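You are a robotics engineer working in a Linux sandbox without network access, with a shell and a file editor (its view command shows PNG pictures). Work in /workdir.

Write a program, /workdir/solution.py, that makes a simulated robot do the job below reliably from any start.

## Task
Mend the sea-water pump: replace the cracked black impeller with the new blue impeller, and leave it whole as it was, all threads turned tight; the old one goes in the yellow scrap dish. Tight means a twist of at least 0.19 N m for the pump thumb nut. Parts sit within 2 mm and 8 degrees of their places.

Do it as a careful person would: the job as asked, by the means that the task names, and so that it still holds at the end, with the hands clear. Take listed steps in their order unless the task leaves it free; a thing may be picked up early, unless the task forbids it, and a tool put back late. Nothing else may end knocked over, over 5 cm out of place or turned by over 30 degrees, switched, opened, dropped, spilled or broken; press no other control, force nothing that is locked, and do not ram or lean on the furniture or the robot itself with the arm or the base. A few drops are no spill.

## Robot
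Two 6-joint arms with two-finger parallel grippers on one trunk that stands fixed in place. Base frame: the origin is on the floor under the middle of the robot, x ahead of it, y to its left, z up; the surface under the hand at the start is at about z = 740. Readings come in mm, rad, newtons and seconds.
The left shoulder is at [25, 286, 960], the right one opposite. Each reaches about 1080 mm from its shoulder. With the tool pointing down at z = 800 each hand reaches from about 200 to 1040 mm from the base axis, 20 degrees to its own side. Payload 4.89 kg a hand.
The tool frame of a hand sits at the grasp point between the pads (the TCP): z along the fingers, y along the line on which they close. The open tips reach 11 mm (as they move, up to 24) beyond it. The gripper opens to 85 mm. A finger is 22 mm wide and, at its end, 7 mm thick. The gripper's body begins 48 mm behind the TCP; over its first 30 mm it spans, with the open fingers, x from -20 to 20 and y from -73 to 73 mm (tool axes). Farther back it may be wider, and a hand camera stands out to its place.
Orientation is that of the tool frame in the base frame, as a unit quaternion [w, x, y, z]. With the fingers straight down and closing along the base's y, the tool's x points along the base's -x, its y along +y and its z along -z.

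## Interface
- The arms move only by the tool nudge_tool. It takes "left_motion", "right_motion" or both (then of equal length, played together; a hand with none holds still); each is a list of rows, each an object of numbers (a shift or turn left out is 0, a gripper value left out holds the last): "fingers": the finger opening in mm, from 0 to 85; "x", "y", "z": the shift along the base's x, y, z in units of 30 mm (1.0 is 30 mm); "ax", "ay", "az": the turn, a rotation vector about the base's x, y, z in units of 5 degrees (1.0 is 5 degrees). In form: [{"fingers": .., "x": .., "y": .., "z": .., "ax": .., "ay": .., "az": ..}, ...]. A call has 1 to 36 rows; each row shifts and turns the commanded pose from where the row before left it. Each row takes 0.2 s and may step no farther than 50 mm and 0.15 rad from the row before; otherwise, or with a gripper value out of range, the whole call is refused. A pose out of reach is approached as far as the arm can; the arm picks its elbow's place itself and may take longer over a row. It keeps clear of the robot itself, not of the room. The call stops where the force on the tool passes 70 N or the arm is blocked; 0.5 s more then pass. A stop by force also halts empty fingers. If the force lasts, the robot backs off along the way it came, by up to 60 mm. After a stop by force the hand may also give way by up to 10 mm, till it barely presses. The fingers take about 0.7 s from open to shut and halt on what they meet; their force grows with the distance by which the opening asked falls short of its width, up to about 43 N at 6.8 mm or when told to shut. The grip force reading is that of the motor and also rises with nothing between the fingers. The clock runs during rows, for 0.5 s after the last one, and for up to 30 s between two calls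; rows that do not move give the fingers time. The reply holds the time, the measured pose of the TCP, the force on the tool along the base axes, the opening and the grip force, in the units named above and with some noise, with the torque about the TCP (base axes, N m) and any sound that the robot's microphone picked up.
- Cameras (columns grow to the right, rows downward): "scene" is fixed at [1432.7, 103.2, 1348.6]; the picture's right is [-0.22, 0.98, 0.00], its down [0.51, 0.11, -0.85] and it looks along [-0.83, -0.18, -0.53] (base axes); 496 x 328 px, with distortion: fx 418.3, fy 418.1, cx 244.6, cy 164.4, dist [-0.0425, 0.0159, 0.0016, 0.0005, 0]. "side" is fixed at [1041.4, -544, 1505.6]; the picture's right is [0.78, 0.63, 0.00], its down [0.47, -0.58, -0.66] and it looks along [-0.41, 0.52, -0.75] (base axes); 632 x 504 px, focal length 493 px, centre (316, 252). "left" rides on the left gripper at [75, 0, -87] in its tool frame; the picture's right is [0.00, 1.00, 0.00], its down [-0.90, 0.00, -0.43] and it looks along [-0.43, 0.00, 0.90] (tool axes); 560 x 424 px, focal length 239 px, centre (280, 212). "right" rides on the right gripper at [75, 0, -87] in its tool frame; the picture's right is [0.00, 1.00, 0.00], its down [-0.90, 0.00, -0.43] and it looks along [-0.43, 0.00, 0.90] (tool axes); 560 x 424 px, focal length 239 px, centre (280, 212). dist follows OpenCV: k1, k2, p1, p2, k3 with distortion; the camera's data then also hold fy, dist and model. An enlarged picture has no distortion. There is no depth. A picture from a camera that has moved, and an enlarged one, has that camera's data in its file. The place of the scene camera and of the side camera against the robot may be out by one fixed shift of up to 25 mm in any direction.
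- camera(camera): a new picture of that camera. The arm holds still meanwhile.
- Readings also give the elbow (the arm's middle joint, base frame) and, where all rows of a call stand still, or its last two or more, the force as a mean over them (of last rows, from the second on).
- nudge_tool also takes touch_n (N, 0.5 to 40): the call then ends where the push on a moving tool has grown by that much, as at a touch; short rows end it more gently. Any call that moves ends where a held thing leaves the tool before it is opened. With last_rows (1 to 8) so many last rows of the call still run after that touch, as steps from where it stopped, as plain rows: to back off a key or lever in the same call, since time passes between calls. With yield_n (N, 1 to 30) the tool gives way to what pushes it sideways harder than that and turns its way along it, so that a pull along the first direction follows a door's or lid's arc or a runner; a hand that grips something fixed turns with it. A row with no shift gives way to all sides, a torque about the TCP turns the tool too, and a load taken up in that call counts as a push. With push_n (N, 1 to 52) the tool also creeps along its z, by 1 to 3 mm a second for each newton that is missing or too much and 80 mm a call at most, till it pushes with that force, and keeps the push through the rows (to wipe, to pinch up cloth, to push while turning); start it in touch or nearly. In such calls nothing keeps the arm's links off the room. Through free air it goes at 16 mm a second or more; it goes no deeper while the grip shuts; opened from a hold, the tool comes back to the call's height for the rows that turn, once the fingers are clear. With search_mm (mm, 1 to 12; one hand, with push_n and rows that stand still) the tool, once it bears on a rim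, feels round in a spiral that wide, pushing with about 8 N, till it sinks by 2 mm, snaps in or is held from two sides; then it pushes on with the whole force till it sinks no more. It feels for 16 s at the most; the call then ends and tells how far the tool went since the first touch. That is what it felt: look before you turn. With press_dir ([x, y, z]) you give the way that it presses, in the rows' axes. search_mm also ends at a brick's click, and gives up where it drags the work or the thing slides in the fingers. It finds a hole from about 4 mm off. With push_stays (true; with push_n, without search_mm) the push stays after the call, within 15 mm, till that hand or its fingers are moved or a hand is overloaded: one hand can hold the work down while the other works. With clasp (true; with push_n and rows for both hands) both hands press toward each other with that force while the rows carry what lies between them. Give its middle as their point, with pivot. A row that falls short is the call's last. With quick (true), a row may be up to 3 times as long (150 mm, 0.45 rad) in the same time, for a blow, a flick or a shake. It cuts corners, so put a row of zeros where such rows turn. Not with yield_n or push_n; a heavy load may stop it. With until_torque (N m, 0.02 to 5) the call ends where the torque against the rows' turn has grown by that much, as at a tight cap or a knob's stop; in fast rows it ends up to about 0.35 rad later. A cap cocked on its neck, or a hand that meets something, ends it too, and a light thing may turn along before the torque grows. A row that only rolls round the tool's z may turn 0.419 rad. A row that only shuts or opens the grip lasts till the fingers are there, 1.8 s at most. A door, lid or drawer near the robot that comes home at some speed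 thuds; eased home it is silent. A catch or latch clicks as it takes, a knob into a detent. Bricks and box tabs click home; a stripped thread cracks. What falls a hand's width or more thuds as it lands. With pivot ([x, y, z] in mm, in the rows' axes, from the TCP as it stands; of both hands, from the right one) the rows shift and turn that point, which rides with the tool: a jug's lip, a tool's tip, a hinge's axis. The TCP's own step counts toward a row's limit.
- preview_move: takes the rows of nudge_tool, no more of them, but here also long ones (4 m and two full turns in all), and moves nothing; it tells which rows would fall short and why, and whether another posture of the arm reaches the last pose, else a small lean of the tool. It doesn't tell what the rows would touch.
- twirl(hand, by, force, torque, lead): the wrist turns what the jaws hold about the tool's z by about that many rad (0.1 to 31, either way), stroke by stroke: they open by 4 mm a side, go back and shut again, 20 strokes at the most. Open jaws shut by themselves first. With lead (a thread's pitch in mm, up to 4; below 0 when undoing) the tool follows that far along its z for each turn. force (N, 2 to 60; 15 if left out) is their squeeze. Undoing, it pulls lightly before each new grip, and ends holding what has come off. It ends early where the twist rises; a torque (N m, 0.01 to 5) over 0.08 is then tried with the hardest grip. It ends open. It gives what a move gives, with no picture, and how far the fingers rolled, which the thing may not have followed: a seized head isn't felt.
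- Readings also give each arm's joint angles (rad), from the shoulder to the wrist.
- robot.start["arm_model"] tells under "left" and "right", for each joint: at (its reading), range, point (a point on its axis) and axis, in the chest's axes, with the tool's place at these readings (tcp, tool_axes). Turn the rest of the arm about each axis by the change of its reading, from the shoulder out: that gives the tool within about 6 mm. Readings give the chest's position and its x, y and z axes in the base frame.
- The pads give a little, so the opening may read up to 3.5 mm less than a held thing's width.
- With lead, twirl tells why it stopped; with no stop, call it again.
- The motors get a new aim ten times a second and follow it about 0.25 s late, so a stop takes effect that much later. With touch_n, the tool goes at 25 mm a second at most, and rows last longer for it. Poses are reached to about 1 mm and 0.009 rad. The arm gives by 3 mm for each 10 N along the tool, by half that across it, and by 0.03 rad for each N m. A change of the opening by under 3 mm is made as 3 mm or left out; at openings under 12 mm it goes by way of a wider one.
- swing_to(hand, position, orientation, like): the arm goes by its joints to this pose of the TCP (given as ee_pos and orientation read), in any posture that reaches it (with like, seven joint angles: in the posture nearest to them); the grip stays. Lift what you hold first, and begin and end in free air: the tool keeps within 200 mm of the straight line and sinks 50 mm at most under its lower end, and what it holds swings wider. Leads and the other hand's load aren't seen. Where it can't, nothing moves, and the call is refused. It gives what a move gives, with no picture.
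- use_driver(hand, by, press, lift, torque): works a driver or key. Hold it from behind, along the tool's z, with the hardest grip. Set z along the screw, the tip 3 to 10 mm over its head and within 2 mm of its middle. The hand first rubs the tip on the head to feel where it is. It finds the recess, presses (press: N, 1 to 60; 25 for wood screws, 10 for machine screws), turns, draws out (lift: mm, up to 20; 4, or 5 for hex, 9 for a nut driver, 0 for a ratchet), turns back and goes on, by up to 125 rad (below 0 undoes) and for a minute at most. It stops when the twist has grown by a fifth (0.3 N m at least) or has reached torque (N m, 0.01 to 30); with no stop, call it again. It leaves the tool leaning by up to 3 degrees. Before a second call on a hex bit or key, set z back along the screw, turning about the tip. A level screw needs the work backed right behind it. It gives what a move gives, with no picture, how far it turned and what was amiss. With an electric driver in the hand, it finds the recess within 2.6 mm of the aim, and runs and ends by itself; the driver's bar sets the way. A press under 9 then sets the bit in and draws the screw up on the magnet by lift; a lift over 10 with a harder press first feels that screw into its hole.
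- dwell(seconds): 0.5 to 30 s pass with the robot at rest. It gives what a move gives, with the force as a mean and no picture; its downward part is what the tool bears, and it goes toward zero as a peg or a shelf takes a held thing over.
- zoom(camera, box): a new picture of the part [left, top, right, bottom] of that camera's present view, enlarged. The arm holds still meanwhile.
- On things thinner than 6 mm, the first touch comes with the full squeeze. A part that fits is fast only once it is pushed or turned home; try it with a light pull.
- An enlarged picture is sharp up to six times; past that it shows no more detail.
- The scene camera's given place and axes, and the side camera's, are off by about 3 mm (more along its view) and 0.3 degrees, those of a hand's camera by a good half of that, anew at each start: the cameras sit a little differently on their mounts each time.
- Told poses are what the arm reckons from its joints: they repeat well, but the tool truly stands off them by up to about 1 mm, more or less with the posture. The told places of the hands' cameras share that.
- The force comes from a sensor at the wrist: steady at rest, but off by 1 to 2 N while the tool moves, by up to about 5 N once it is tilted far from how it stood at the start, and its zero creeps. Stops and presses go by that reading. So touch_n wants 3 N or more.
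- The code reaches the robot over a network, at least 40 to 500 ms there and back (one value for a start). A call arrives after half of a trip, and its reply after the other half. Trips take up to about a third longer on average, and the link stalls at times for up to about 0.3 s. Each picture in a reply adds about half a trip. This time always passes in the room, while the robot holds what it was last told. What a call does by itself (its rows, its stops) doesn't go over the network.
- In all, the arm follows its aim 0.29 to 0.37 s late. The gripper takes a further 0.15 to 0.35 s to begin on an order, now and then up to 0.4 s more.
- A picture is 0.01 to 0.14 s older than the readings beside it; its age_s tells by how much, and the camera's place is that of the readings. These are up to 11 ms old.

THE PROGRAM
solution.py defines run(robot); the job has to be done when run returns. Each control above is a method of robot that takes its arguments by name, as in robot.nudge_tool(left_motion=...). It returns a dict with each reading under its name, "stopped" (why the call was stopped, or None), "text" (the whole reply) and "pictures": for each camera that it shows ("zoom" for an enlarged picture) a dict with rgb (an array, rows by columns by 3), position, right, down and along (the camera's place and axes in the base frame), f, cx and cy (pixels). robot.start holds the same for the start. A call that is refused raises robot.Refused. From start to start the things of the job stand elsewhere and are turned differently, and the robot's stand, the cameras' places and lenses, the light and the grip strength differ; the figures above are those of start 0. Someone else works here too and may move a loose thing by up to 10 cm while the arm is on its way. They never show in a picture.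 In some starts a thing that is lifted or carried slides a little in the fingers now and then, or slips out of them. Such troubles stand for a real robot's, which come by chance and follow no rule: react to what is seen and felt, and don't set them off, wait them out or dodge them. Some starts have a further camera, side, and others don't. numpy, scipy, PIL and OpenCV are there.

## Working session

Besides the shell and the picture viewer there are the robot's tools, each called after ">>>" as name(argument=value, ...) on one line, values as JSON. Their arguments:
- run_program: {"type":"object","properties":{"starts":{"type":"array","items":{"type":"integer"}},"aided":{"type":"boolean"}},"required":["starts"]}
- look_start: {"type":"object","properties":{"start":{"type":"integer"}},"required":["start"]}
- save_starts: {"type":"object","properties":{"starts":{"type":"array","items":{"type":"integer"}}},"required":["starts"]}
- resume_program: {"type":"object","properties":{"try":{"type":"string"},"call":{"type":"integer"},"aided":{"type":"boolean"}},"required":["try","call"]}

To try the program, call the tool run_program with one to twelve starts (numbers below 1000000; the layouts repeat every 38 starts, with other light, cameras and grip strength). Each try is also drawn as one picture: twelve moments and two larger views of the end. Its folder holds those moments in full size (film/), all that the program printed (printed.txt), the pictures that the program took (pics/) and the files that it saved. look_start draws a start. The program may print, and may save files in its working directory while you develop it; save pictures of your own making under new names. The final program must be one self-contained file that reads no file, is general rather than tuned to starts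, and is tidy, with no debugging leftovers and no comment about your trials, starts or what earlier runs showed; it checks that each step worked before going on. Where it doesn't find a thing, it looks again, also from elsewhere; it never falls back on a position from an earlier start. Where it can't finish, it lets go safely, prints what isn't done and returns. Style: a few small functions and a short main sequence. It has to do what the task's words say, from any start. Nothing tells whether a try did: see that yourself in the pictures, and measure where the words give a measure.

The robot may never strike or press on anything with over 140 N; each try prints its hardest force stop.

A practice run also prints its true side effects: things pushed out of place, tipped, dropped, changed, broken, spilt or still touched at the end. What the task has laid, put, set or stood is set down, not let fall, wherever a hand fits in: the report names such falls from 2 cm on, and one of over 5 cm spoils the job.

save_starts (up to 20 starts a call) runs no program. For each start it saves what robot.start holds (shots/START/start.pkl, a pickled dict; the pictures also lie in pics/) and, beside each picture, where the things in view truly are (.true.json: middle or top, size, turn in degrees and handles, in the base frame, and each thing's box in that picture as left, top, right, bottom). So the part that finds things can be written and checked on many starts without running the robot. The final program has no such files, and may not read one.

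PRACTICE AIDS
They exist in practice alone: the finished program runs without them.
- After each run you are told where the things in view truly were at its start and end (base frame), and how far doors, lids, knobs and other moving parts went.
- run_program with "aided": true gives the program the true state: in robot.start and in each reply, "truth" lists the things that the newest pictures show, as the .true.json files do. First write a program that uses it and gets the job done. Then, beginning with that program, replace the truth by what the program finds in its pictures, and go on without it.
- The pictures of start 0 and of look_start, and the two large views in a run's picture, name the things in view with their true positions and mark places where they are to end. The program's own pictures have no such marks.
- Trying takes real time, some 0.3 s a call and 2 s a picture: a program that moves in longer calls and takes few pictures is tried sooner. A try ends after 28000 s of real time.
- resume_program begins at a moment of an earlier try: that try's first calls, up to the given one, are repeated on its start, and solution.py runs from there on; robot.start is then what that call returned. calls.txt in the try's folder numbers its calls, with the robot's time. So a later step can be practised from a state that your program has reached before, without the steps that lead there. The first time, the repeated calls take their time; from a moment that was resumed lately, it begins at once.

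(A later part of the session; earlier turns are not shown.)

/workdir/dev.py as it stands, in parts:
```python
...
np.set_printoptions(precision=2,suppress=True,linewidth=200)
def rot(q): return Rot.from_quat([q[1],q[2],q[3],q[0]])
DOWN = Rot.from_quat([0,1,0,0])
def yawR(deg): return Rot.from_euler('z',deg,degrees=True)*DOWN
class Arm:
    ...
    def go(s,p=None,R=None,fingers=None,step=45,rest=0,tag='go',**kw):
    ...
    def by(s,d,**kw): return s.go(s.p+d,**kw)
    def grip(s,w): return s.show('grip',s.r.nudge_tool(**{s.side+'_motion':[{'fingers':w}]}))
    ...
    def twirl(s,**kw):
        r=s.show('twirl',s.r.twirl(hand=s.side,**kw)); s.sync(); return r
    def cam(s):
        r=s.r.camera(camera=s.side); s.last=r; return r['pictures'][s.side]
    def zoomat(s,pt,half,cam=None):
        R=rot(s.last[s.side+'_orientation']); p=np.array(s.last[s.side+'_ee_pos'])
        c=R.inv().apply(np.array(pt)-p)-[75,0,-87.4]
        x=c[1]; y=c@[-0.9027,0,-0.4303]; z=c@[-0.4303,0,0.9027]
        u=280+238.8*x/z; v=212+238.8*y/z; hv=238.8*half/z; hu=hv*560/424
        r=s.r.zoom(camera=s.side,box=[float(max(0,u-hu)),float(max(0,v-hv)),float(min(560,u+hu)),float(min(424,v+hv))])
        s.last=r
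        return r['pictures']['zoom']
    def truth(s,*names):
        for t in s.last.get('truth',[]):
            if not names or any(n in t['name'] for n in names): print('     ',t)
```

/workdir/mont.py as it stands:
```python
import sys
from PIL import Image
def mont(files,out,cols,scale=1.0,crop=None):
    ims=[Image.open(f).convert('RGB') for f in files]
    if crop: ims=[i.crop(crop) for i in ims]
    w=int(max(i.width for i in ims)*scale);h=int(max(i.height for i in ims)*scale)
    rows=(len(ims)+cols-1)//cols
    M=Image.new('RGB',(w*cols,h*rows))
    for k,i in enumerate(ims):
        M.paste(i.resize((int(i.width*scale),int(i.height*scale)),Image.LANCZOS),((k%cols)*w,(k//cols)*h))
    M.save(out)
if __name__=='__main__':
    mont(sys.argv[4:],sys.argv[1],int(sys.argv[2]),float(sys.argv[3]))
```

View /workdir/v/a.png

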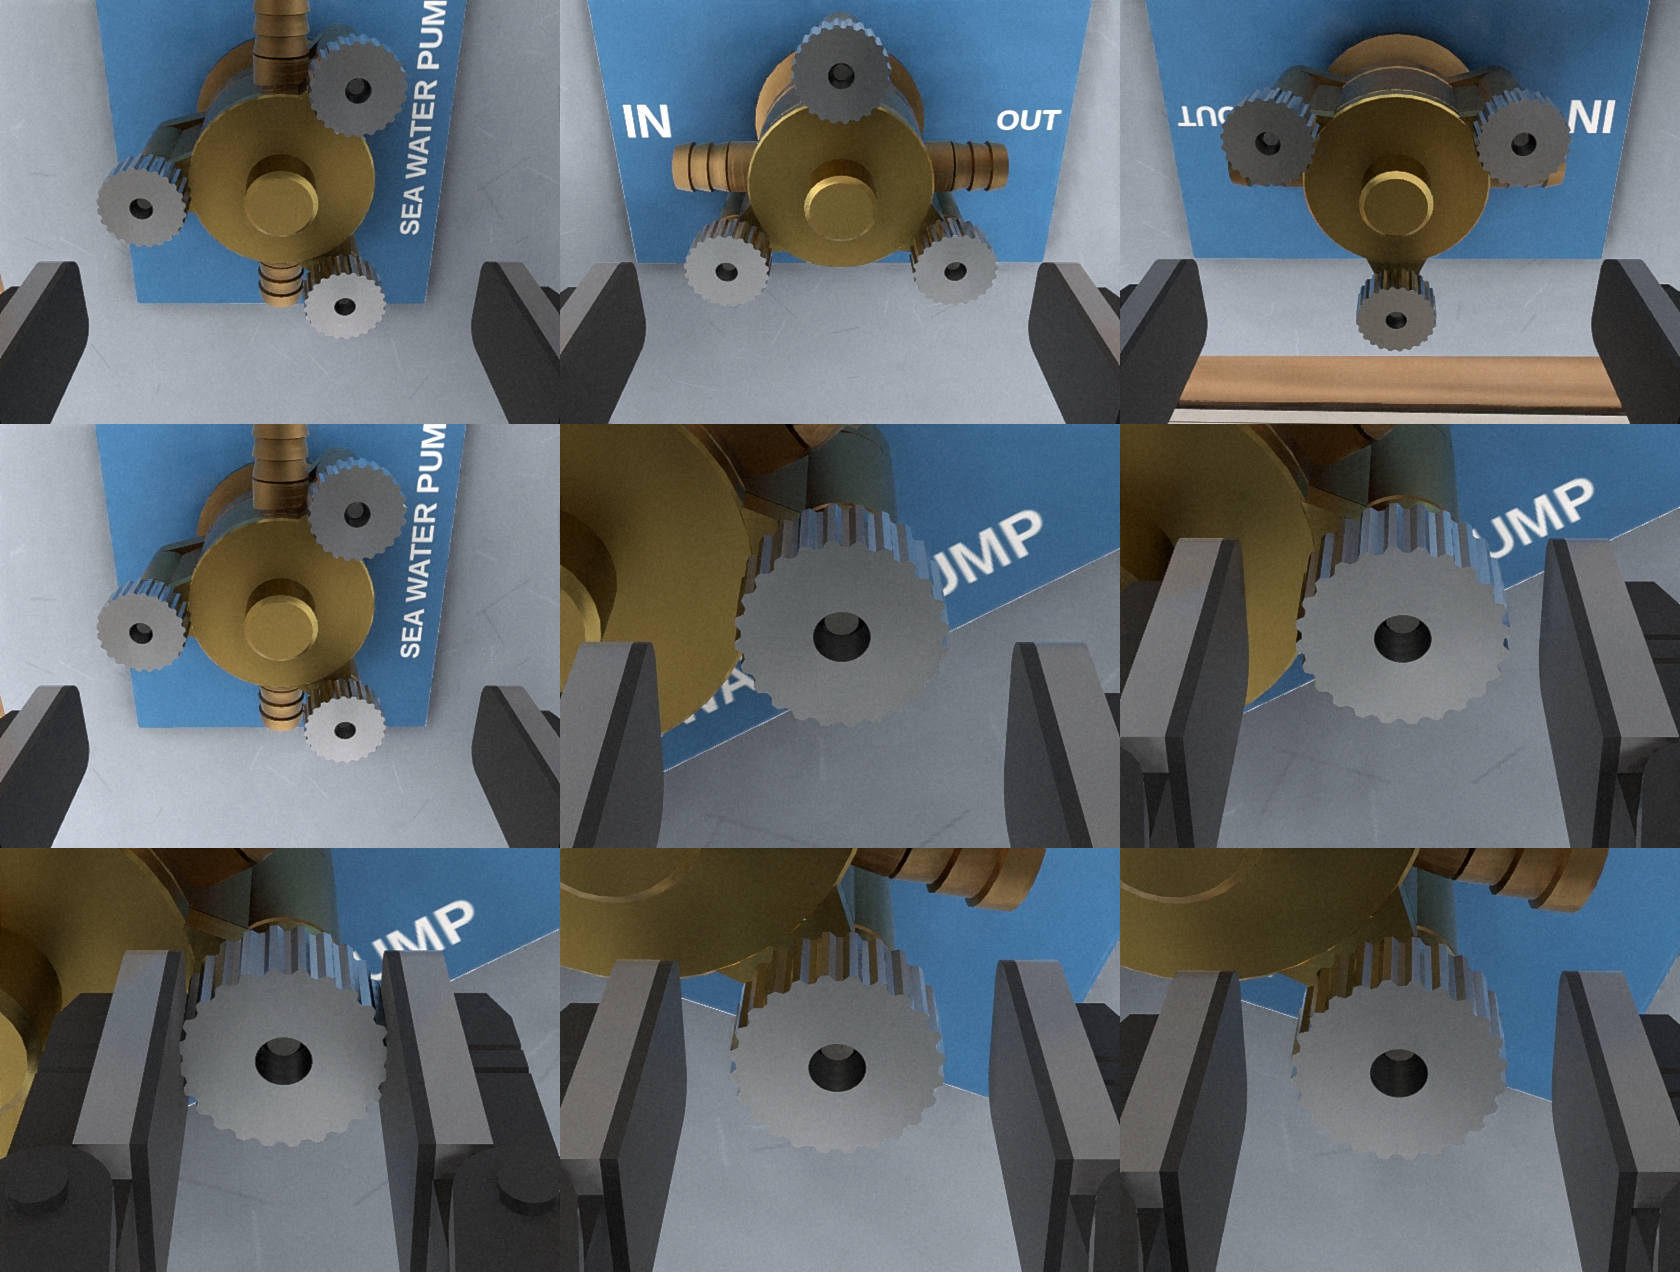

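```bash
cd /workdir; cat > e.py <<'E'
def run(robot):
    A=Arm(robot,'right')
    c=np.array([795,-95,841.])
    n=c+[-33.8,19.5,0]
    A.go(np.r_[n[:2],861.5],yawR(110))
    for i in range(10):
        t=time.time()
        r=A.twirl(by=-6.28,force=40,lead=-1)
        print(time.time()-t)
        A.zoomat(n,25); print([t for t in A.last['truth'] if 'nut' in t['name'] and t['centre'][0]<770])
        if r['right_width']<28: break
E
cat dev.py e.py > solution.py
```

```text
(no output)
```

>>> resume_program(try="004_start0", call=34, aided=true)

```text
start 0: the program ran to its end; ended at 271 s after 7 calls; force stops 0; side effects: pm nut2 is still touched; picture: runs/005_start0/film.png
truly, at the start (base frame, mm): new blue impeller middle [637.0, 30.0, 760.0], turned 3.0 degrees; pump chamber middle [795.0, -104.0, 808.0], turned 180.0 degrees; pump cover middle [795.0, -104.0, 830.0], turned 180.0 degrees; pump thumb nut middle [795.0, -134.0, 833.0], turned 180.0 degrees; pump thumb nut middle [829.0, -76.0, 833.0], turned 180.0 degrees; pump thumb nut middle [761.0, -76.0, 833.0], turned 180.0 degrees; yellow scrap dish inside top [495.0, -90.0, 753.0], turned 180.0 degrees; pump leaflet middle [833.0, -377.0, 873.0], turned 179.0 degrees; yellow scrap dish middle [495.0, -90.0, 761.0], turned 180.0 degrees; pump pedestal middle [795.0, -95.0, 793.0], turned 180.0 degrees
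truly, at the end (base frame, mm): new blue impeller middle [637.0, 30.0, 760.0], turned 3.0 degrees; pump chamber middle [795.0, -104.0, 808.0], turned 180.0 degrees; pump cover middle [795.0, -104.0, 830.0], turned 180.0 degrees; pump thumb nut middle [795.0, -134.0, 833.0], turned -180.0 degrees; pump thumb nut middle [829.0, -76.0, 833.0], turned -180.0 degrees; pump thumb nut middle [761.0, -75.0, 844.0], turned -129.0 degrees; yellow scrap dish inside top [495.0, -90.0, 753.0], turned 180.0 degrees; pump pedestal middle [795.0, -95.0, 793.0], turned 180.0 degrees; pump kit board middle [795.0, -70.0, 744.0], turned 180.0 degrees; yellow scrap dish middle [495.0, -90.0, 761.0], turned 180.0 degrees; pump leaflet middle [833.0, -377.0, 873.0], turned 179.0 degrees
go         t=178.6 p=[760.7, -75.1, 861.0] e=[  0.13  -0.19 109.79] F=[-0.1, 0.3, 0.5] T=[-0.04, 0.0, 0.0] w=37.6 g=0.0 j6=-1.632 stop=None 
twirl      t=214.9 p=[760.5, -75.2, 862.7] e=[ -0.28  -0.2  109.38] F=[0.2, 0.4, 0.2] T=[-0.06, 0.03, 0.0] w=37.6 g=0.1 j6=-1.625 stop=None ['fingers rolled: -6.283', 'strokes: 3']
102.68346381187439
[{'name': 'pump thumb nut', 'centre': [761.0, -76.0, 838.0], 'size': [25.0, 25.0, 15.0], 'yaw': -9.0, 'tilt': 0, 'foot_top_z': [830.0, 845.0]}]
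twirl      t=251.3 p=[760.7, -75.0, 863.5] e=[  0.23  -0.12 109.54] F=[0.0, 0.3, 0.3] T=[-0.04, 0.02, 0.01] w=37.6 g=0.0 j6=-1.627 stop=None ['fingers rolled: -6.283', 'strokes: 3']
100.99651861190796
[{'name': 'pump thumb nut', 'centre': [761.0, -76.0, 839.0], 'size': [25.0, 25.0, 15.0], 'yaw': -9.0, 'tilt': 0, 'foot_top_z': [831.0, 846.0]}]
twirl      t=270.9 p=[760.8, -74.6, 869.2] e=[  0.03  -0.34 169.45] F=[0.2, 0.2, 0.0] T=[-0.04, 0.03, 0.0] w=24.8 g=42.3 j6=-2.672 stop=it has come off its thread and is still held ['fingers rolled: -4.189', 'strokes: 2', 'stopped: it has come off its thread and is still held']
59.86558151245117
[{'name': 'pump thumb nut', 'centre': [761.0, -75.0, 844.0], 'size': [25.0, 25.0, 15.0], 'yaw': -129.0, 'tilt': 0, 'foot_top_z': [837.0, 852.0]}]
```

```bash
cd /workdir; ls runs; cat runs/005*/printed.txt
```

```text
003_start2
004_start0
005_start0
go         t=178.6 p=[760.7, -75.1, 861.0] e=[  0.13  -0.19 109.79] F=[-0.1, 0.3, 0.5] T=[-0.04, 0.0, 0.0] w=37.6 g=0.0 j6=-1.632 stop=None 
twirl      t=214.9 p=[760.5, -75.2, 862.7] e=[ -0.28  -0.2  109.38] F=[0.2, 0.4, 0.2] T=[-0.06, 0.03, 0.0] w=37.6 g=0.1 j6=-1.625 stop=None ['fingers rolled: -6.283', 'strokes: 3']
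102.68346381187439
[{'name': 'pump thumb nut', 'centre': [761.0, -76.0, 838.0], 'size': [25.0, 25.0, 15.0], 'yaw': -9.0, 'tilt': 0, 'foot_top_z': [830.0, 845.0]}]
twirl      t=251.3 p=[760.7, -75.0, 863.5] e=[  0.23  -0.12 109.54] F=[0.0, 0.3, 0.3] T=[-0.04, 0.02, 0.01] w=37.6 g=0.0 j6=-1.627 stop=None ['fingers rolled: -6.283', 'strokes: 3']
100.99651861190796
[{'name': 'pump thumb nut', 'centre': [761.0, -76.0, 839.0], 'size': [25.0, 25.0, 15.0], 'yaw': -9.0, 'tilt': 0, 'foot_top_z': [831.0, 846.0]}]
twirl      t=270.9 p=[760.8, -74.6, 869.2] e=[  0.03  -0.34 169.45] F=[0.2, 0.2, 0.0] T=[-0.04, 0.03, 0.0] w=24.8 g=42.3 j6=-2.672 stop=it has come off its thread and is still held ['fingers rolled: -4.189', 'strokes: 2', 'stopped: it has come off its thread and is still held']
59.86558151245117
[{'name': 'pump thumb nut', 'centre': [761.0, -75.0, 844.0], 'size': [25.0, 25.0, 15.0], 'yaw': -129.0, 'tilt': 0, 'foot_top_z': [837.0, 852.0]}]
```

```bash
cd /workdir; cat >> dev.py <<'E'
def rollrows(a,step=0.415):
    n=int(np.ceil(abs(a)/step)); return [{'az':float(np.degrees(a)/n/5)}]*n
def j6(A): return A.last[A.side+'_joint angles'][6]
def yaw_of(A): return (A.R*DOWN.inv()).as_euler('xyz',degrees=True)[2]
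def roll_to_j6(A,j,**kw):
    a=j6(A)-j
    if abs(a)<0.01: return
    p,R=A.p,A.R
    A.rows(rollrows(a),tag='roll',**kw); A.p=p; A.R=Rot.from_rotvec([0,0,a])*R
def roll_to_yaw(A,y):
    h=np.arctan2(A.p[1]+(420 if A.side=='right' else -420),A.p[0]-60)-np.arcsin(133/np.hypot(A.p[1]+(420 if A.side=='right' else -420),A.p[0]-60))*(1 if A.side=='right' else -1)
    roll_to_j6(A,h-np.radians(y))
def nt(A,n):
    ts=[t for t in A.last.get('truth',[]) if 'nut' in t['name']]
    if ts: print('     ',min(ts,key=lambda t:np.linalg.norm(np.array(t['centre'][:2])-n[:2])))
def undo(A,n,z=859):
    A.go(np.r_[n[:2],z+25],fingers=31)
    roll_to_j6(A,2.8)
    A.go(np.r_[n[:2],z],step=15)
    for k in range(10):
        t=time.time()
        p,R=A.p,A.R
        rows=([{'fingers':31},{'z':-1/30}]+rollrows(-5.6) if k else [])+[{'fingers':17},{'z':1.9/30}]+rollrows(5.6)
        r=A.rows(rows,tag='stroke'); A.p=p+[0,0,0.9 if k else 1.9]; A.R=R if k else Rot.from_rotvec([0,0,5.6])*R
        print('   real',round(time.time()-t,1))
        if k>=5:
            p=A.p; r=A.by([0,0,2],rest=2,tag='pull')
            if r[A.side+'_ft_force'][2]>-3: return
            A.by([0,0,-2])
E
cat > e.py <<'E'
def run(robot):
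    A=Arm(robot,'right'); L=Arm(robot,'left')
    c=np.array([795,-95,841.])
    A.go([600,-120,1000],yawR(90),fingers=31)
    L.go([600,120,1030],Rot.from_euler('x',-50,degrees=True)*yawR(-90))
    L.zoomat([600,-120,1000],60)
    L.go([540,300,1080],DOWN)
    A.go(c+[0,0,80],DOWN)
    n=c+[-33.8,19.5,0]
    undo(A,n)
    A.zoomat(n,25); nt(A,n)
    A.by([0,0,15])
    roll_to_yaw(A,0)
    A.zoomat(n,30); nt(A,n)
E
cat dev.py e.py > solution.py
```

```text
(no output)
```

>>> run_program(starts=[0,38], aided=true)

```text
start 0: the program ran to its end; ended at 83 s after 22 calls; force stops 0; side effects: pm nut2 is still touched; picture: runs/006_start0/film.png
truly, at the start (base frame, mm): new blue impeller middle [637.0, 30.0, 760.0], turned 3.0 degrees; pump chamber middle [795.0, -104.0, 808.0], turned 180.0 degrees; pump cover middle [795.0, -104.0, 830.0], turned 180.0 degrees; pump thumb nut middle [795.0, -134.0, 833.0], turned 180.0 degrees; pump thumb nut middle [829.0, -76.0, 833.0], turned 180.0 degrees; pump thumb nut middle [761.0, -76.0, 833.0], turned 180.0 degrees; yellow scrap dish inside top [495.0, -90.0, 753.0], turned 180.0 degrees; pump leaflet middle [833.0, -377.0, 873.0], turned 179.0 degrees; yellow scrap dish middle [495.0, -90.0, 761.0], turned 180.0 degrees; pump pedestal middle [795.0, -95.0, 793.0], turned 180.0 degrees
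truly, at the end (base frame, mm): new blue impeller middle [637.0, 30.0, 760.0], turned 3.0 degrees; pump chamber middle [795.0, -104.0, 808.0], turned -180.0 degrees; pump cover middle [795.0, -104.0, 830.0], turned 180.0 degrees; pump thumb nut middle [795.0, -134.0, 833.0], turned -180.0 degrees; pump thumb nut middle [829.0, -76.0, 833.0], turned -180.0 degrees; pump thumb nut middle [761.0, -76.0, 857.0], turned 89.0 degrees; yellow scrap dish inside top [495.0, -90.0, 753.0], turned 180.0 degrees; pump pedestal middle [795.0, -95.0, 793.0], turned 180.0 degrees; pump kit board middle [795.0, -70.0, 744.0], turned 180.0 degrees; yellow scrap dish middle [495.0, -90.0, 761.0], turned 180.0 degrees; pump leaflet middle [833.0, -377.0, 873.0], turned 179.0 degrees
p=[760.2, -74.4, 883.5] e=[-0.11  0.23  0.23] F=[0.4, 0.1, 0.5] T=[-0.02, 0.05, 0.0] w=31.5 g=0.1 j6=0.283 stop=None 
roll       t=17.4 p=[760.3, -74.9, 883.2] e=[  -0.14   -0.07 -144.25] F=[0.4, 0.2, 0.3] T=[-0.03, 0.05, -0.01] w=31.5 g=0.2 j6=2.803 stop=None 
go         t=18.7 p=[760.6, -74.9, 858.5] e=[  -0.14   -0.07 -144.11] F=[0.5, 0.2, 1.2] T=[-0.04, 0.07, 0.01] w=31.5 g=0.1 j6=2.8 stop=None 
stroke     t=23.4 p=[760.4, -75.0, 859.8] e=[ -0.11  -0.   176.79] F=[0.3, 0.0, -2.6] T=[-0.03, 0.07, -0.03] w=24.8 g=41.5 j6=-2.801 stop=None 
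   real 21.3
stroke     t=32.1 p=[760.5, -75.0, 860.2] e=[  0.    -0.11 176.68] F=[-0.3, 0.1, -2.5] T=[-0.04, 0.04, -0.03] w=23.9 g=42.0 j6=-2.8 stop=None 
   real 27.7
stroke     t=40.4 p=[760.6, -74.9, 861.1] e=[ -0.11  -0.   176.56] F=[0.3, 0.7, -3.2] T=[-0.1, 0.09, -0.02] w=24.8 g=42.0 j6=-2.798 stop=None 
   real 25.8
stroke     t=48.7 p=[760.5, -74.9, 862.4] e=[  0.    -0.11 176.56] F=[0.1, -0.2, -2.5] T=[0.0, 0.02, -0.02] w=24.8 g=41.6 j6=-2.798 stop=None 
   real 22.8
stroke     t=57.4 p=[760.8, -74.9, 862.9] e=[ -0.11  -0.   176.56] F=[0.2, 0.1, -2.9] T=[-0.03, 0.09, -0.01] w=24.4 g=41.8 j6=-2.798 stop=None 
   real 24.4
stroke     t=65.8 p=[760.4, -74.8, 864.1] e=[  0.01  -0.34 176.56] F=[0.4, -0.5, -2.6] T=[-0.02, 0.08, -0.03] w=24.8 g=41.5 j6=-2.798 stop=None 
   real 21.9
pull       t=67.3 p=[760.4, -74.8, 864.1] e=[  0.13  -0.34 176.45] F=[0.8, 0.6, -8.3] T=[-0.1, 0.09, 0.01] w=24.8 g=41.7 j6=-2.796 stop=None 
go         t=68.4 p=[760.4, -74.8, 864.1] e=[  0.13  -0.34 176.45] F=[-0.1, -0.1, -3.8] T=[-0.05, 0.15, 0.01] w=24.8 g=41.2 j6=-2.796 stop=None 
stroke     t=76.9 p=[760.5, -74.8, 866.2] e=[ -0.12   0.11 176.91] F=[-0.1, -0.2, -0.3] T=[0.04, 0.0, 0.0] w=24.8 g=41.9 j6=-2.801 stop=None 
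   real 26.1
pull       t=78.3 p=[760.3, -74.6, 867.4] e=[ -0.12   0.11 176.68] F=[0.6, 0.0, 0.2] T=[0.0, 0.09, -0.01] w=24.8 g=41.7 j6=-2.8 stop=None 
      {'name': 'pump thumb nut', 'centre': [761.0, -75.0, 842.0], 'size': [25.0, 25.0, 15.0], 'yaw': -95.0, 'tilt': 0, 'foot_top_z': [835.0, 850.0]}
go         t=79.8 p=[760.0, -74.6, 883.1] e=[ -0.12   0.11 176.68] F=[0.3, 0.4, -0.1] T=[-0.05, 0.04, 0.0] w=24.8 g=42.4 j6=-2.8 stop=None 
roll       t=82.3 p=[760.0, -74.6, 883.0] e=[ 0.   -0.23  0.  ] F=[-0.1, 0.5, 0.2] T=[-0.08, -0.01, 0.0] w=24.8 g=41.7 j6=0.286 stop=None 
      {'name': 'pump thumb nut', 'centre': [761.0, -76.0, 857.0], 'size': [25.0, 25.0, 15.0], 'yaw': 88.0, 'tilt': 0, 'foot_top_z': [850.0, 865.0]}

start 38: the program ran to its end; ended at 82 s after 22 calls; force stops 0; side effects: pm nut2 is still touched; picture: runs/006_start38/film.png
truly, at the start (base frame, mm): new blue impeller middle [637.0, 30.0, 760.0], turned 3.0 degrees; pump chamber middle [795.0, -104.0, 808.0], turned 180.0 degrees; pump cover middle [795.0, -104.0, 830.0], turned 180.0 degrees; pump thumb nut middle [795.0, -134.0, 833.0], turned 180.0 degrees; pump thumb nut middle [829.0, -76.0, 833.0], turned 180.0 degrees; pump thumb nut middle [761.0, -76.0, 833.0], turned 180.0 degrees; yellow scrap dish inside top [495.0, -90.0, 753.0], turned 180.0 degrees; pump leaflet middle [833.0, -377.0, 873.0], turned 179.0 degrees; pump pedestal middle [795.0, -95.0, 793.0], turned 180.0 degrees; yellow scrap dish middle [495.0, -90.0, 761.0], turned 180.0 degrees; pump kit board middle [795.0, -70.0, 744.0], turned 180.0 degrees
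truly, at the end (base frame, mm): new blue impeller middle [637.0, 30.0, 760.0], turned 3.0 degrees; pump chamber middle [795.0, -104.0, 808.0], turned -180.0 degrees; pump cover middle [795.0, -104.0, 830.0], turned 180.0 degrees; pump thumb nut middle [795.0, -134.0, 833.0], turned -180.0 degrees; pump thumb nut middle [829.0, -76.0, 833.0], turned -180.0 degrees; pump thumb nut middle [760.0, -76.0, 858.0], turned 89.0 degrees; yellow scrap dish inside top [495.0, -90.0, 753.0], turned 180.0 degrees; pump pedestal middle [795.0, -95.0, 793.0], turned 180.0 degrees; pump kit board middle [795.0, -70.0, 744.0], turned 180.0 degrees; yellow scrap dish middle [495.0, -90.0, 761.0], turned 180.0 degrees; pump leaflet middle [833.0, -377.0, 873.0], turned 179.0 degrees
0.5, -75.5, 883.9] e=[ 0.23 -0.12  0.23] F=[1.6, -0.5, -0.2] T=[0.09, 0.24, 0.02] w=31.1 g=0.0 j6=0.281 stop=None 
roll       t=16.8 p=[760.5, -75.4, 883.8] e=[  -0.11    0.04 -144.25] F=[0.1, -0.4, -0.5] T=[0.08, 0.01, -0.01] w=31.1 g=0.0 j6=2.801 stop=None 
go         t=18.0 p=[760.6, -75.3, 858.8] e=[  -0.07    0.14 -144.11] F=[0.6, -0.4, -0.3] T=[0.06, 0.09, -0.01] w=31.1 g=0.0 j6=2.8 stop=None 
stroke     t=22.6 p=[760.7, -75.2, 860.1] e=[ -0.12   0.11 176.45] F=[1.4, -0.7, -3.1] T=[0.0, 0.17, -0.02] w=24.8 g=36.9 j6=-2.794 stop=None 
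   real 19.4
stroke     t=30.9 p=[760.7, -75.1, 860.6] e=[  0.11   0.   176.68] F=[1.2, -0.9, -3.6] T=[0.15, 0.14, -0.03] w=24.1 g=36.8 j6=-2.798 stop=None 
   real 28.6
stroke     t=39.4 p=[760.6, -75.3, 861.6] e=[ -0.12   0.11 176.68] F=[0.7, -1.0, -3.4] T=[0.11, 0.07, -0.03] w=24.8 g=37.2 j6=-2.8 stop=None 
   real 28.4
stroke     t=47.8 p=[760.4, -75.3, 862.2] e=[ -0.23   0.11 176.45] F=[0.4, -0.7, -3.2] T=[0.05, 0.08, -0.03] w=24.8 g=37.3 j6=-2.796 stop=None 
   real 23.4
stroke     t=56.4 p=[760.5, -75.3, 863.6] e=[ -0.23  -0.01 176.45] F=[0.2, -0.9, -3.4] T=[0.1, 0.02, -0.01] w=24.4 g=36.7 j6=-2.794 stop=None 
   real 28.4
stroke     t=65.2 p=[761.0, -75.4, 864.1] e=[  0.     0.   176.56] F=[1.2, -0.5, -3.8] T=[0.07, 0.15, -0.03] w=24.8 g=37.0 j6=-2.798 stop=None 
   real 26.9
pull       t=66.5 p=[761.1, -75.4, 864.1] e=[  0.     0.   176.68] F=[0.9, -0.1, -9.2] T=[0.01, 0.14, 0.01] w=24.8 g=36.5 j6=-2.8 stop=None 
go         t=67.5 p=[761.1, -75.4, 864.1] e=[  0.     0.   176.68] F=[0.3, -0.6, -4.7] T=[0.03, 0.22, 0.01] w=24.8 g=36.8 j6=-2.8 stop=None 
stroke     t=76.3 p=[760.3, -75.4, 866.3] e=[ -0.23  -0.01 176.45] F=[1.1, -0.4, -0.4] T=[0.08, 0.17, -0.02] w=24.8 g=37.1 j6=-2.796 stop=None 
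   real 31.7
pull       t=77.7 p=[760.4, -75.3, 867.8] e=[ -0.23   0.11 176.45] F=[0.3, 0.1, -1.0] T=[-0.03, 0.07, -0.02] w=24.8 g=37.3 j6=-2.796 stop=None 
      {'name': 'pump thumb nut', 'centre': [761.0, -76.0, 843.0], 'size': [25.0, 25.0, 15.0], 'yaw': -95.0, 'tilt': 0, 'foot_top_z': [835.0, 850.0]}
go         t=78.9 p=[760.3, -75.2, 883.0] e=[ -0.23   0.11 176.45] F=[0.7, -0.4, -1.1] T=[0.07, 0.08, -0.03] w=24.8 g=37.0 j6=-2.796 stop=None 
roll       t=81.3 p=[760.3, -75.1, 882.8] e=[0.   0.   0.23] F=[0.5, -0.2, -1.4] T=[0.01, 0.08, 0.0] w=24.8 g=37.3 j6=0.281 stop=None 
      {'name': 'pump thumb nut', 'centre': [760.0, -76.0, 858.0], 'size': [25.0, 25.0, 15.0], 'yaw': 89.0, 'tilt': 0, 'foot_top_z': [850.0, 865.0]}
```

```bash
cd /workdir; ls runs; cat runs/006*/printed.txt; cat runs/007*/printed.txt | tail -30
```

```text
003_start2
004_start0
005_start0
006_start0
006_start38
go         t=3.2 p=[599.7, -119.2, 999.4] e=[ 0.    0.32 90.32] F=[-0.1, 0.0, 0.1] T=[-0.01, -0.02, -0.01] w=31.5 g=0.0 j6=-1.285 stop=None 
go         t=6.7 p=[599.3, 120.7, 1030.1] e=[  0.29 -50.12 -90.05] F=[-1.4, 0.1, -0.7] T=[-0.03, -0.1, 0.21] w=85.3 g=0.0 j6=-1.627 stop=None 
go         t=10.6 p=[539.1, 299.8, 1079.1] e=[-0.11 -0.23  0.11] F=[-0.1, -0.4, -0.7] T=[0.07, -0.03, 0.0] w=85.3 g=0.1 j6=-0.028 stop=None 
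go         t=13.8 p=[793.9, -94.7, 920.6] e=[-0.11  0.34 -0.  ] F=[0.4, 0.7, 0.1] T=[-0.11, 0.06, 0.01] w=31.5 g=0.1 j6=0.25 stop=None 
go         t=15.1 p=[760.2, -74.4, 883.5] e=[-0.11  0.23  0.23] F=[0.4, 0.1, 0.5] T=[-0.02, 0.05, 0.0] w=31.5 g=0.1 j6=0.283 stop=None 
roll       t=17.4 p=[760.3, -74.9, 883.2] e=[  -0.14   -0.07 -144.25] F=[0.4, 0.2, 0.3] T=[-0.03, 0.05, -0.01] w=31.5 g=0.2 j6=2.803 stop=None 
go         t=18.7 p=[760.6, -74.9, 858.5] e=[  -0.14   -0.07 -144.11] F=[0.5, 0.2, 1.2] T=[-0.04, 0.07, 0.01] w=31.5 g=0.1 j6=2.8 stop=None 
stroke     t=23.4 p=[760.4, -75.0, 859.8] e=[ -0.11  -0.   176.79] F=[0.3, 0.0, -2.6] T=[-0.03, 0.07, -0.03] w=24.8 g=41.5 j6=-2.801 stop=None 
   real 21.3
stroke     t=32.1 p=[760.5, -75.0, 860.2] e=[  0.    -0.11 176.68] F=[-0.3, 0.1, -2.5] T=[-0.04, 0.04, -0.03] w=23.9 g=42.0 j6=-2.8 stop=None 
   real 27.7
stroke     t=40.4 p=[760.6, -74.9, 861.1] e=[ -0.11  -0.   176.56] F=[0.3, 0.7, -3.2] T=[-0.1, 0.09, -0.02] w=24.8 g=42.0 j6=-2.798 stop=None 
   real 25.8
stroke     t=48.7 p=[760.5, -74.9, 862.4] e=[  0.    -0.11 176.56] F=[0.1, -0.2, -2.5] T=[0.0, 0.02, -0.02] w=24.8 g=41.6 j6=-2.798 stop=None 
   real 22.8
stroke     t=57.4 p=[760.8, -74.9, 862.9] e=[ -0.11  -0.   176.56] F=[0.2, 0.1, -2.9] T=[-0.03, 0.09, -0.01] w=24.4 g=41.8 j6=-2.798 stop=None 
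   real 24.4
stroke     t=65.8 p=[760.4, -74.8, 864.1] e=[  0.01  -0.34 176.56] F=[0.4, -0.5, -2.6] T=[-0.02, 0.08, -0.03] w=24.8 g=41.5 j6=-2.798 stop=None 
   real 21.9
pull       t=67.3 p=[760.4, -74.8, 864.1] e=[  0.13  -0.34 176.45] F=[0.8, 0.6, -8.3] T=[-0.1, 0.09, 0.01] w=24.8 g=41.7 j6=-2.796 stop=None 
go         t=68.4 p=[760.4, -74.8, 864.1] e=[  0.13  -0.34 176.45] F=[-0.1, -0.1, -3.8] T=[-0.05, 0.15, 0.01] w=24.8 g=41.2 j6=-2.796 stop=None 
stroke     t=76.9 p=[760.5, -74.8, 866.2] e=[ -0.12   0.11 176.91] F=[-0.1, -0.2, -0.3] T=[0.04, 0.0, 0.0] w=24.8 g=41.9 j6=-2.801 stop=None 
   real 26.1
pull       t=78.3 p=[760.3, -74.6, 867.4] e=[ -0.12   0.11 176.68] F=[0.6, 0.0, 0.2] T=[0.0, 0.09, -0.01] w=24.8 g=41.7 j6=-2.8 stop=None 
      {'name': 'pump thumb nut', 'centre': [761.0, -75.0, 842.0], 'size': [25.0, 25.0, 15.0], 'yaw': -95.0, 'tilt': 0, 'foot_top_z': [835.0, 850.0]}
go         t=79.8 p=[760.0, -74.6, 883.1] e=[ -0.12   0.11 176.68] F=[0.3, 0.4, -0.1] T=[-0.05, 0.04, 0.0] w=24.8 g=42.4 j6=-2.8 stop=None 
roll       t=82.3 p=[760.0, -74.6, 883.0] e=[ 0.   -0.23  0.  ] F=[-0.1, 0.5, 0.2] T=[-0.08, -0.01, 0.0] w=24.8 g=41.7 j6=0.286 stop=None 
      {'name': 'pump thumb nut', 'centre': [761.0, -76.0, 857.0], 'size': [25.0, 25.0, 15.0], 'yaw': 88.0, 'tilt': 0, 'foot_top_z': [850.0, 865.0]}
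go         t=3.3 p=[599.8, -120.2, 1000.2] e=[ 0.    0.   90.16] F=[0.6, -0.5, -0.7] T=[0.08, 0.05, -0.01] w=31.1 g=0.1 j6=-1.285 stop=None 
go         t=6.7 p=[600.1, 120.0, 1029.9] e=[  0.46 -50.01 -90.21] F=[0.3, -0.6, 0.3] T=[-0.03, 0.13, -0.01] w=85.1 g=0.1 j6=-1.623 stop=None 
go         t=10.3 p=[539.9, 298.8, 1079.5] e=[0. 0. 0.] F=[0.2, -0.2, 0.2] T=[0.01, 0.01, 0.02] w=85.1 g=0.1 j6=-0.028 stop=None 
go         t=13.4 p=[794.1, -95.3, 920.5] e=[0.23 0.11 0.11] F=[-0.4, -1.1, -0.5] T=[0.15, -0.06, -0.01] w=31.1 g=0.1 j6=0.246 stop=None 
go         t=14.6 p=[760.5, -75.5, 883.9] e=[ 0.23 -0.12  0.23] F=[1.6, -0.5, -0.2] T=[0.09, 0.24, 0.02] w=31.1 g=0.0 j6=0.281 stop=None 
roll       t=16.8 p=[760.5, -75.4, 883.8] e=[  -0.11    0.04 -144.25] F=[0.1, -0.4, -0.5] T=[0.08, 0.01, -0.01] w=31.1 g=0.0 j6=2.801 stop=None 
go         t=18.0 p=[760.6, -75.3, 858.8] e=[  -0.07    0.14 -144.11] F=[0.6, -0.4, -0.3] T=[0.06, 0.09, -0.01] w=31.1 g=0.0 j6=2.8 stop=None 
stroke     t=22.6 p=[760.7, -75.2, 860.1] e=[ -0.12   0.11 176.45] F=[1.4, -0.7, -3.1] T=[0.0, 0.17, -0.02] w=24.8 g=36.9 j6=-2.794 stop=None 
   real 19.4
stroke     t=30.9 p=[760.7, -75.1, 860.6] e=[  0.11   0.   176.68] F=[1.2, -0.9, -3.6] T=[0.15, 0.14, -0.03] w=24.1 g=36.8 j6=-2.798 stop=None 
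   real 28.6
stroke     t=39.4 p=[760.6, -75.3, 861.6] e=[ -0.12   0.11 176.68] F=[0.7, -1.0, -3.4] T=[0.11, 0.07, -0.03] w=24.8 g=37.2 j6=-2.8 stop=None 
   real 28.4
stroke     t=47.8 p=[760.4, -75.3, 862.2] e=[ -0.23   0.11 176.45] F=[0.4, -0.7, -3.2] T=[0.05, 0.08, -0.03] w=24.8 g=37.3 j6=-2.796 stop=None 
   real 23.4
stroke     t=56.4 p=[760.5, -75.3, 863.6] e=[ -0.23  -0.01 176.45] F=[0.2, -0.9, -3.4] T=[0.1, 0.02, -0.01] w=24.4 g=36.7 j6=-2.794 stop=None 
   real 28.4
stroke     t=65.2 p=[761.0, -75.4, 864.1] e=[  0.     0.   176.56] F=[1.2, -0.5, -3.8] T=[0.07, 0.15, -0.03] w=24.8 g=37.0 j6=-2.798 stop=None 
   real 26.9
pull       t=66.5 p=[761.1, -75.4, 864.1] e=[  0.     0.   176.68] F=[0.9, -0.1, -9.2] T=[0.01, 0.14, 0.01] w=24.8 g=36.5 j6=-2.8 stop=None 
go         t=67.5 p=[761.1, -75.4, 864.1] e=[  0.     0.   176.68] F=[0.3, -0.6, -4.7] T=[0.03, 0.22, 0.01] w=24.8 g=36.8 j6=-2.8 stop=None 
stroke     t=76.3 p=[760.3, -75.4, 866.3] e=[ -0.23  -0.01 176.45] F=[1.1, -0.4, -0.4] T=[0.08, 0.17, -0.02] w=24.8 g=37.1 j6=-2.796 stop=None 
   real 31.7
pull       t=77.7 p=[760.4, -75.3, 867.8] e=[ -0.23   0.11 176.45] F=[0.3, 0.1, -1.0] T=[-0.03, 0.07, -0.02] w=24.8 g=37.3 j6=-2.796 stop=None 
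      {'name': 'pump thumb nut', 'centre': [761.0, -76.0, 843.0], 'size': [25.0, 25.0, 15.0], 'yaw': -95.0, 'tilt': 0, 'foot_top_z': [835.0, 850.0]}
go         t=78.9 p=[760.3, -75.2, 883.0] e=[ -0.23   0.11 176.45] F=[0.7, -0.4, -1.1] T=[0.07, 0.08, -0.03] w=24.8 g=37.0 j6=-2.796 stop=None 
roll       t=81.3 p=[760.3, -75.1, 882.8] e=[0.   0.   0.23] F=[0.5, -0.2, -1.4] T=[0.01, 0.08, 0.0] w=24.8 g=37.3 j6=0.281 stop=None 
      {'name': 'pump thumb nut', 'centre': [760.0, -76.0, 858.0], 'size': [25.0, 25.0, 15.0], 'yaw': 89.0, 'tilt': 0, 'foot_top_z': [850.0, 865.0]}cat: 'runs/007*/printed.txt': No such file or directory
```

```bash
cd /workdir; P=runs/006_start38/pics; python3 mont.py v/a.png 3 1 $(ls $P/*zoom.png | head -9); cat $(ls $P/*zoom.json | head -1); ls runs/006_start38
```

```text
{"position": [599.8, 234.3, 1028.5], "right": [1.0, 0.0001, 0.0046], "down": [-0.0044, -0.2508, 0.968], "along": [0.0013, -0.968, -0.2508], "f": 1239.1, "cx": 283.1, "cy": -4.2, "age_s": 0.023}calls.txt
film
film.png
pics
printed.txt
solution.py
```

View /workdir/v/a.png

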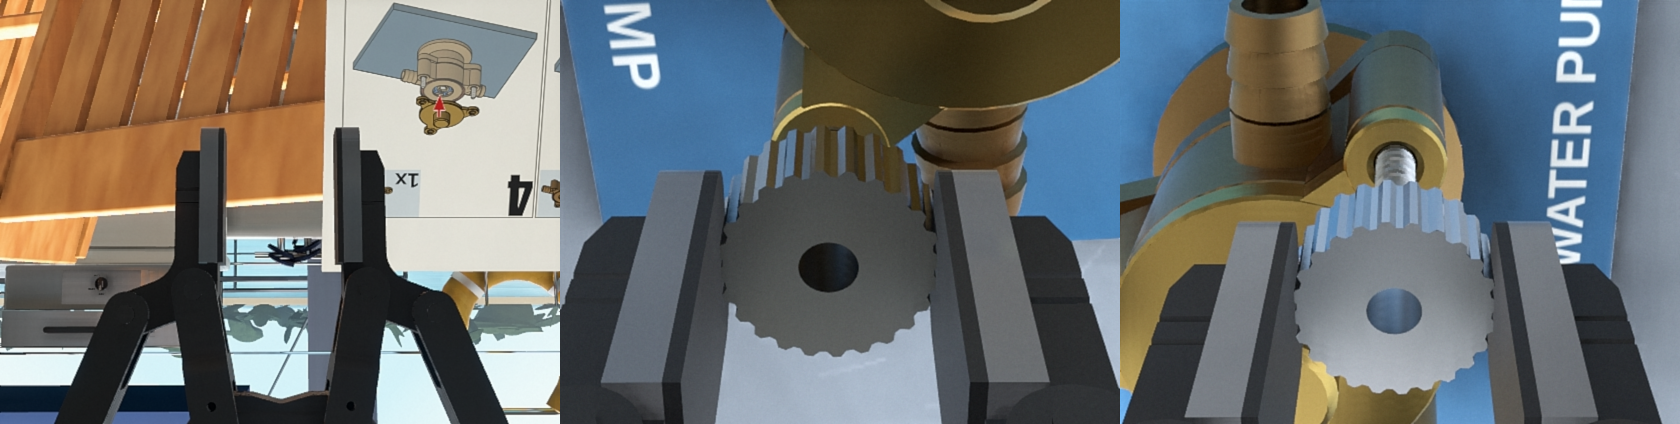

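```bash
cd /workdir; grep -h -o '{"name": "pump kit board[^}]*}' shots/3/pics/*.true.json | head -1; python3 - <<'E'
s=open('dev.py').read()
s=s.replace("def rot(q)","_log=open('log.txt','w')\ndef print(*a): _log.write(' '.join(map(str,a))+'\\n'); _log.flush()\ndef rot(q)")
s=s[:s.index('def undo')]+'''
def undo(A,n,z=859):
    A.go(np.r_[n[:2],z+25],fingers=31)
    roll_to_j6(A,2.8)
    A.go(np.r_[n[:2],z],step=15)
    for k in range(10):
        p,R=A.p,A.R
        rows=([{'fingers':31},{'z':-2.4/30}]+rollrows(-5.6) if k else [])+[{'fingers':17},{'z':2.4/30}]+rollrows(5.6)
        r=A.rows(rows,tag='stroke'); A.p=p+[0,0,0 if k else 2.4]; A.R=R if k else Rot.from_rotvec([0,0,5.6])*R
        if k>=5 and r[A.side+'_ft_force'][2]>-2.5:
            r=A.by([0,0,2],rest=2,tag='pull')
            if r[A.side+'_ft_force'][2]>-4: return
            A.by([0,0,-2])
def pump(robot):
    t=[t for t in robot.start['truth'] if t['name']=='pump chamber'][0]
    c=np.array(t['centre'])+[0,9,33]
    side=min(('left','right'),key=lambda s:np.hypot(c[0]-60,c[1]-(420 if s=='left' else -420)))
    return c,side
def put(A,xy,z,w,top=900):
    A.go(np.r_[A.p[:2],top]); A.go(np.r_[xy,top]); A.go(np.r_[xy,z+5]); A.go(np.r_[xy,z-5],touch_n=4,step=2,tag='touch')
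    A.grip(w)
'''
open('dev.py','w').write(s)
E
cat > e.py <<'E'
def run(robot):
    c,side=pump(robot)
    A=Arm(robot,side)
    A.go(c+[-60,0,170],DOWN); A.cam()
    for yaw in (90,-90,0):
        A.go(c+[0,0,50]); roll_to_yaw(A,yaw)
        A.zoomat(c,60)
    for k,d in enumerate(([-33.8,19.5,0],[33.8,19.5,0],[0,-39,0])):
        n=c+d
        undo(A,n)
        A.zoomat(n+[0,0,8],22); nt(A,n)
        A.by([0,0,15]); roll_to_yaw(A,90)
        A.zoomat(A.p-[0,0,12],22)
        s=c[:2]+[-130-45*k,-90]
        A.go(np.r_[A.p[:2],890]); roll_to_yaw(A,0)
        put(A,s,749+15+11,34,top=890)
        A.zoomat(np.r_[s,764],22);nt(A,s)
        A.by([0,0,30]); A.zoomat(np.r_[s,764],30)
        A.go(np.r_[s,900])
    A.go(c+[0,0,50],fingers=32); A.zoomat(c-[0,0,15],55)
    A.go(c+[0,0,13],step=20); A.grip(0); A.zoomat(c-[0,0,15],55); A.truth('cover')
    A.by([0,0,4],step=2,rest=2); A.by([0,0,25],step=10); A.zoomat(A.p-[0,0,28],55); A.truth('cover','chamber')
    s=c[:2]+[-170,-5]
    put(A,s,749+19+13,34,top=890)
    A.by([0,0,35]); A.zoomat(np.r_[s,755],55); A.truth('cover')
    A.go(np.r_[s,900],fingers=85)
    A.go(c+[0,0,40]);A.zoomat(c-[0,0,20],60)
    A.go(c+[45,0,20]);A.zoomat(c-[0,0,20],35)
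    A.go(c+[0,0,40]); roll_to_yaw(A,90);A.zoomat(c-[0,0,20],60); A.truth()
E
cat dev.py e.py > solution.py
```

```text
{"name": "pump kit board", "centre": [795.0, -20.0, 744.0], "size": [840.0, 330.0, 9.0], "yaw": 180.0, "tilt": 0, "foot_top_z": [740.0, 749.0], "box": [0, 0, 251, 373]}
```

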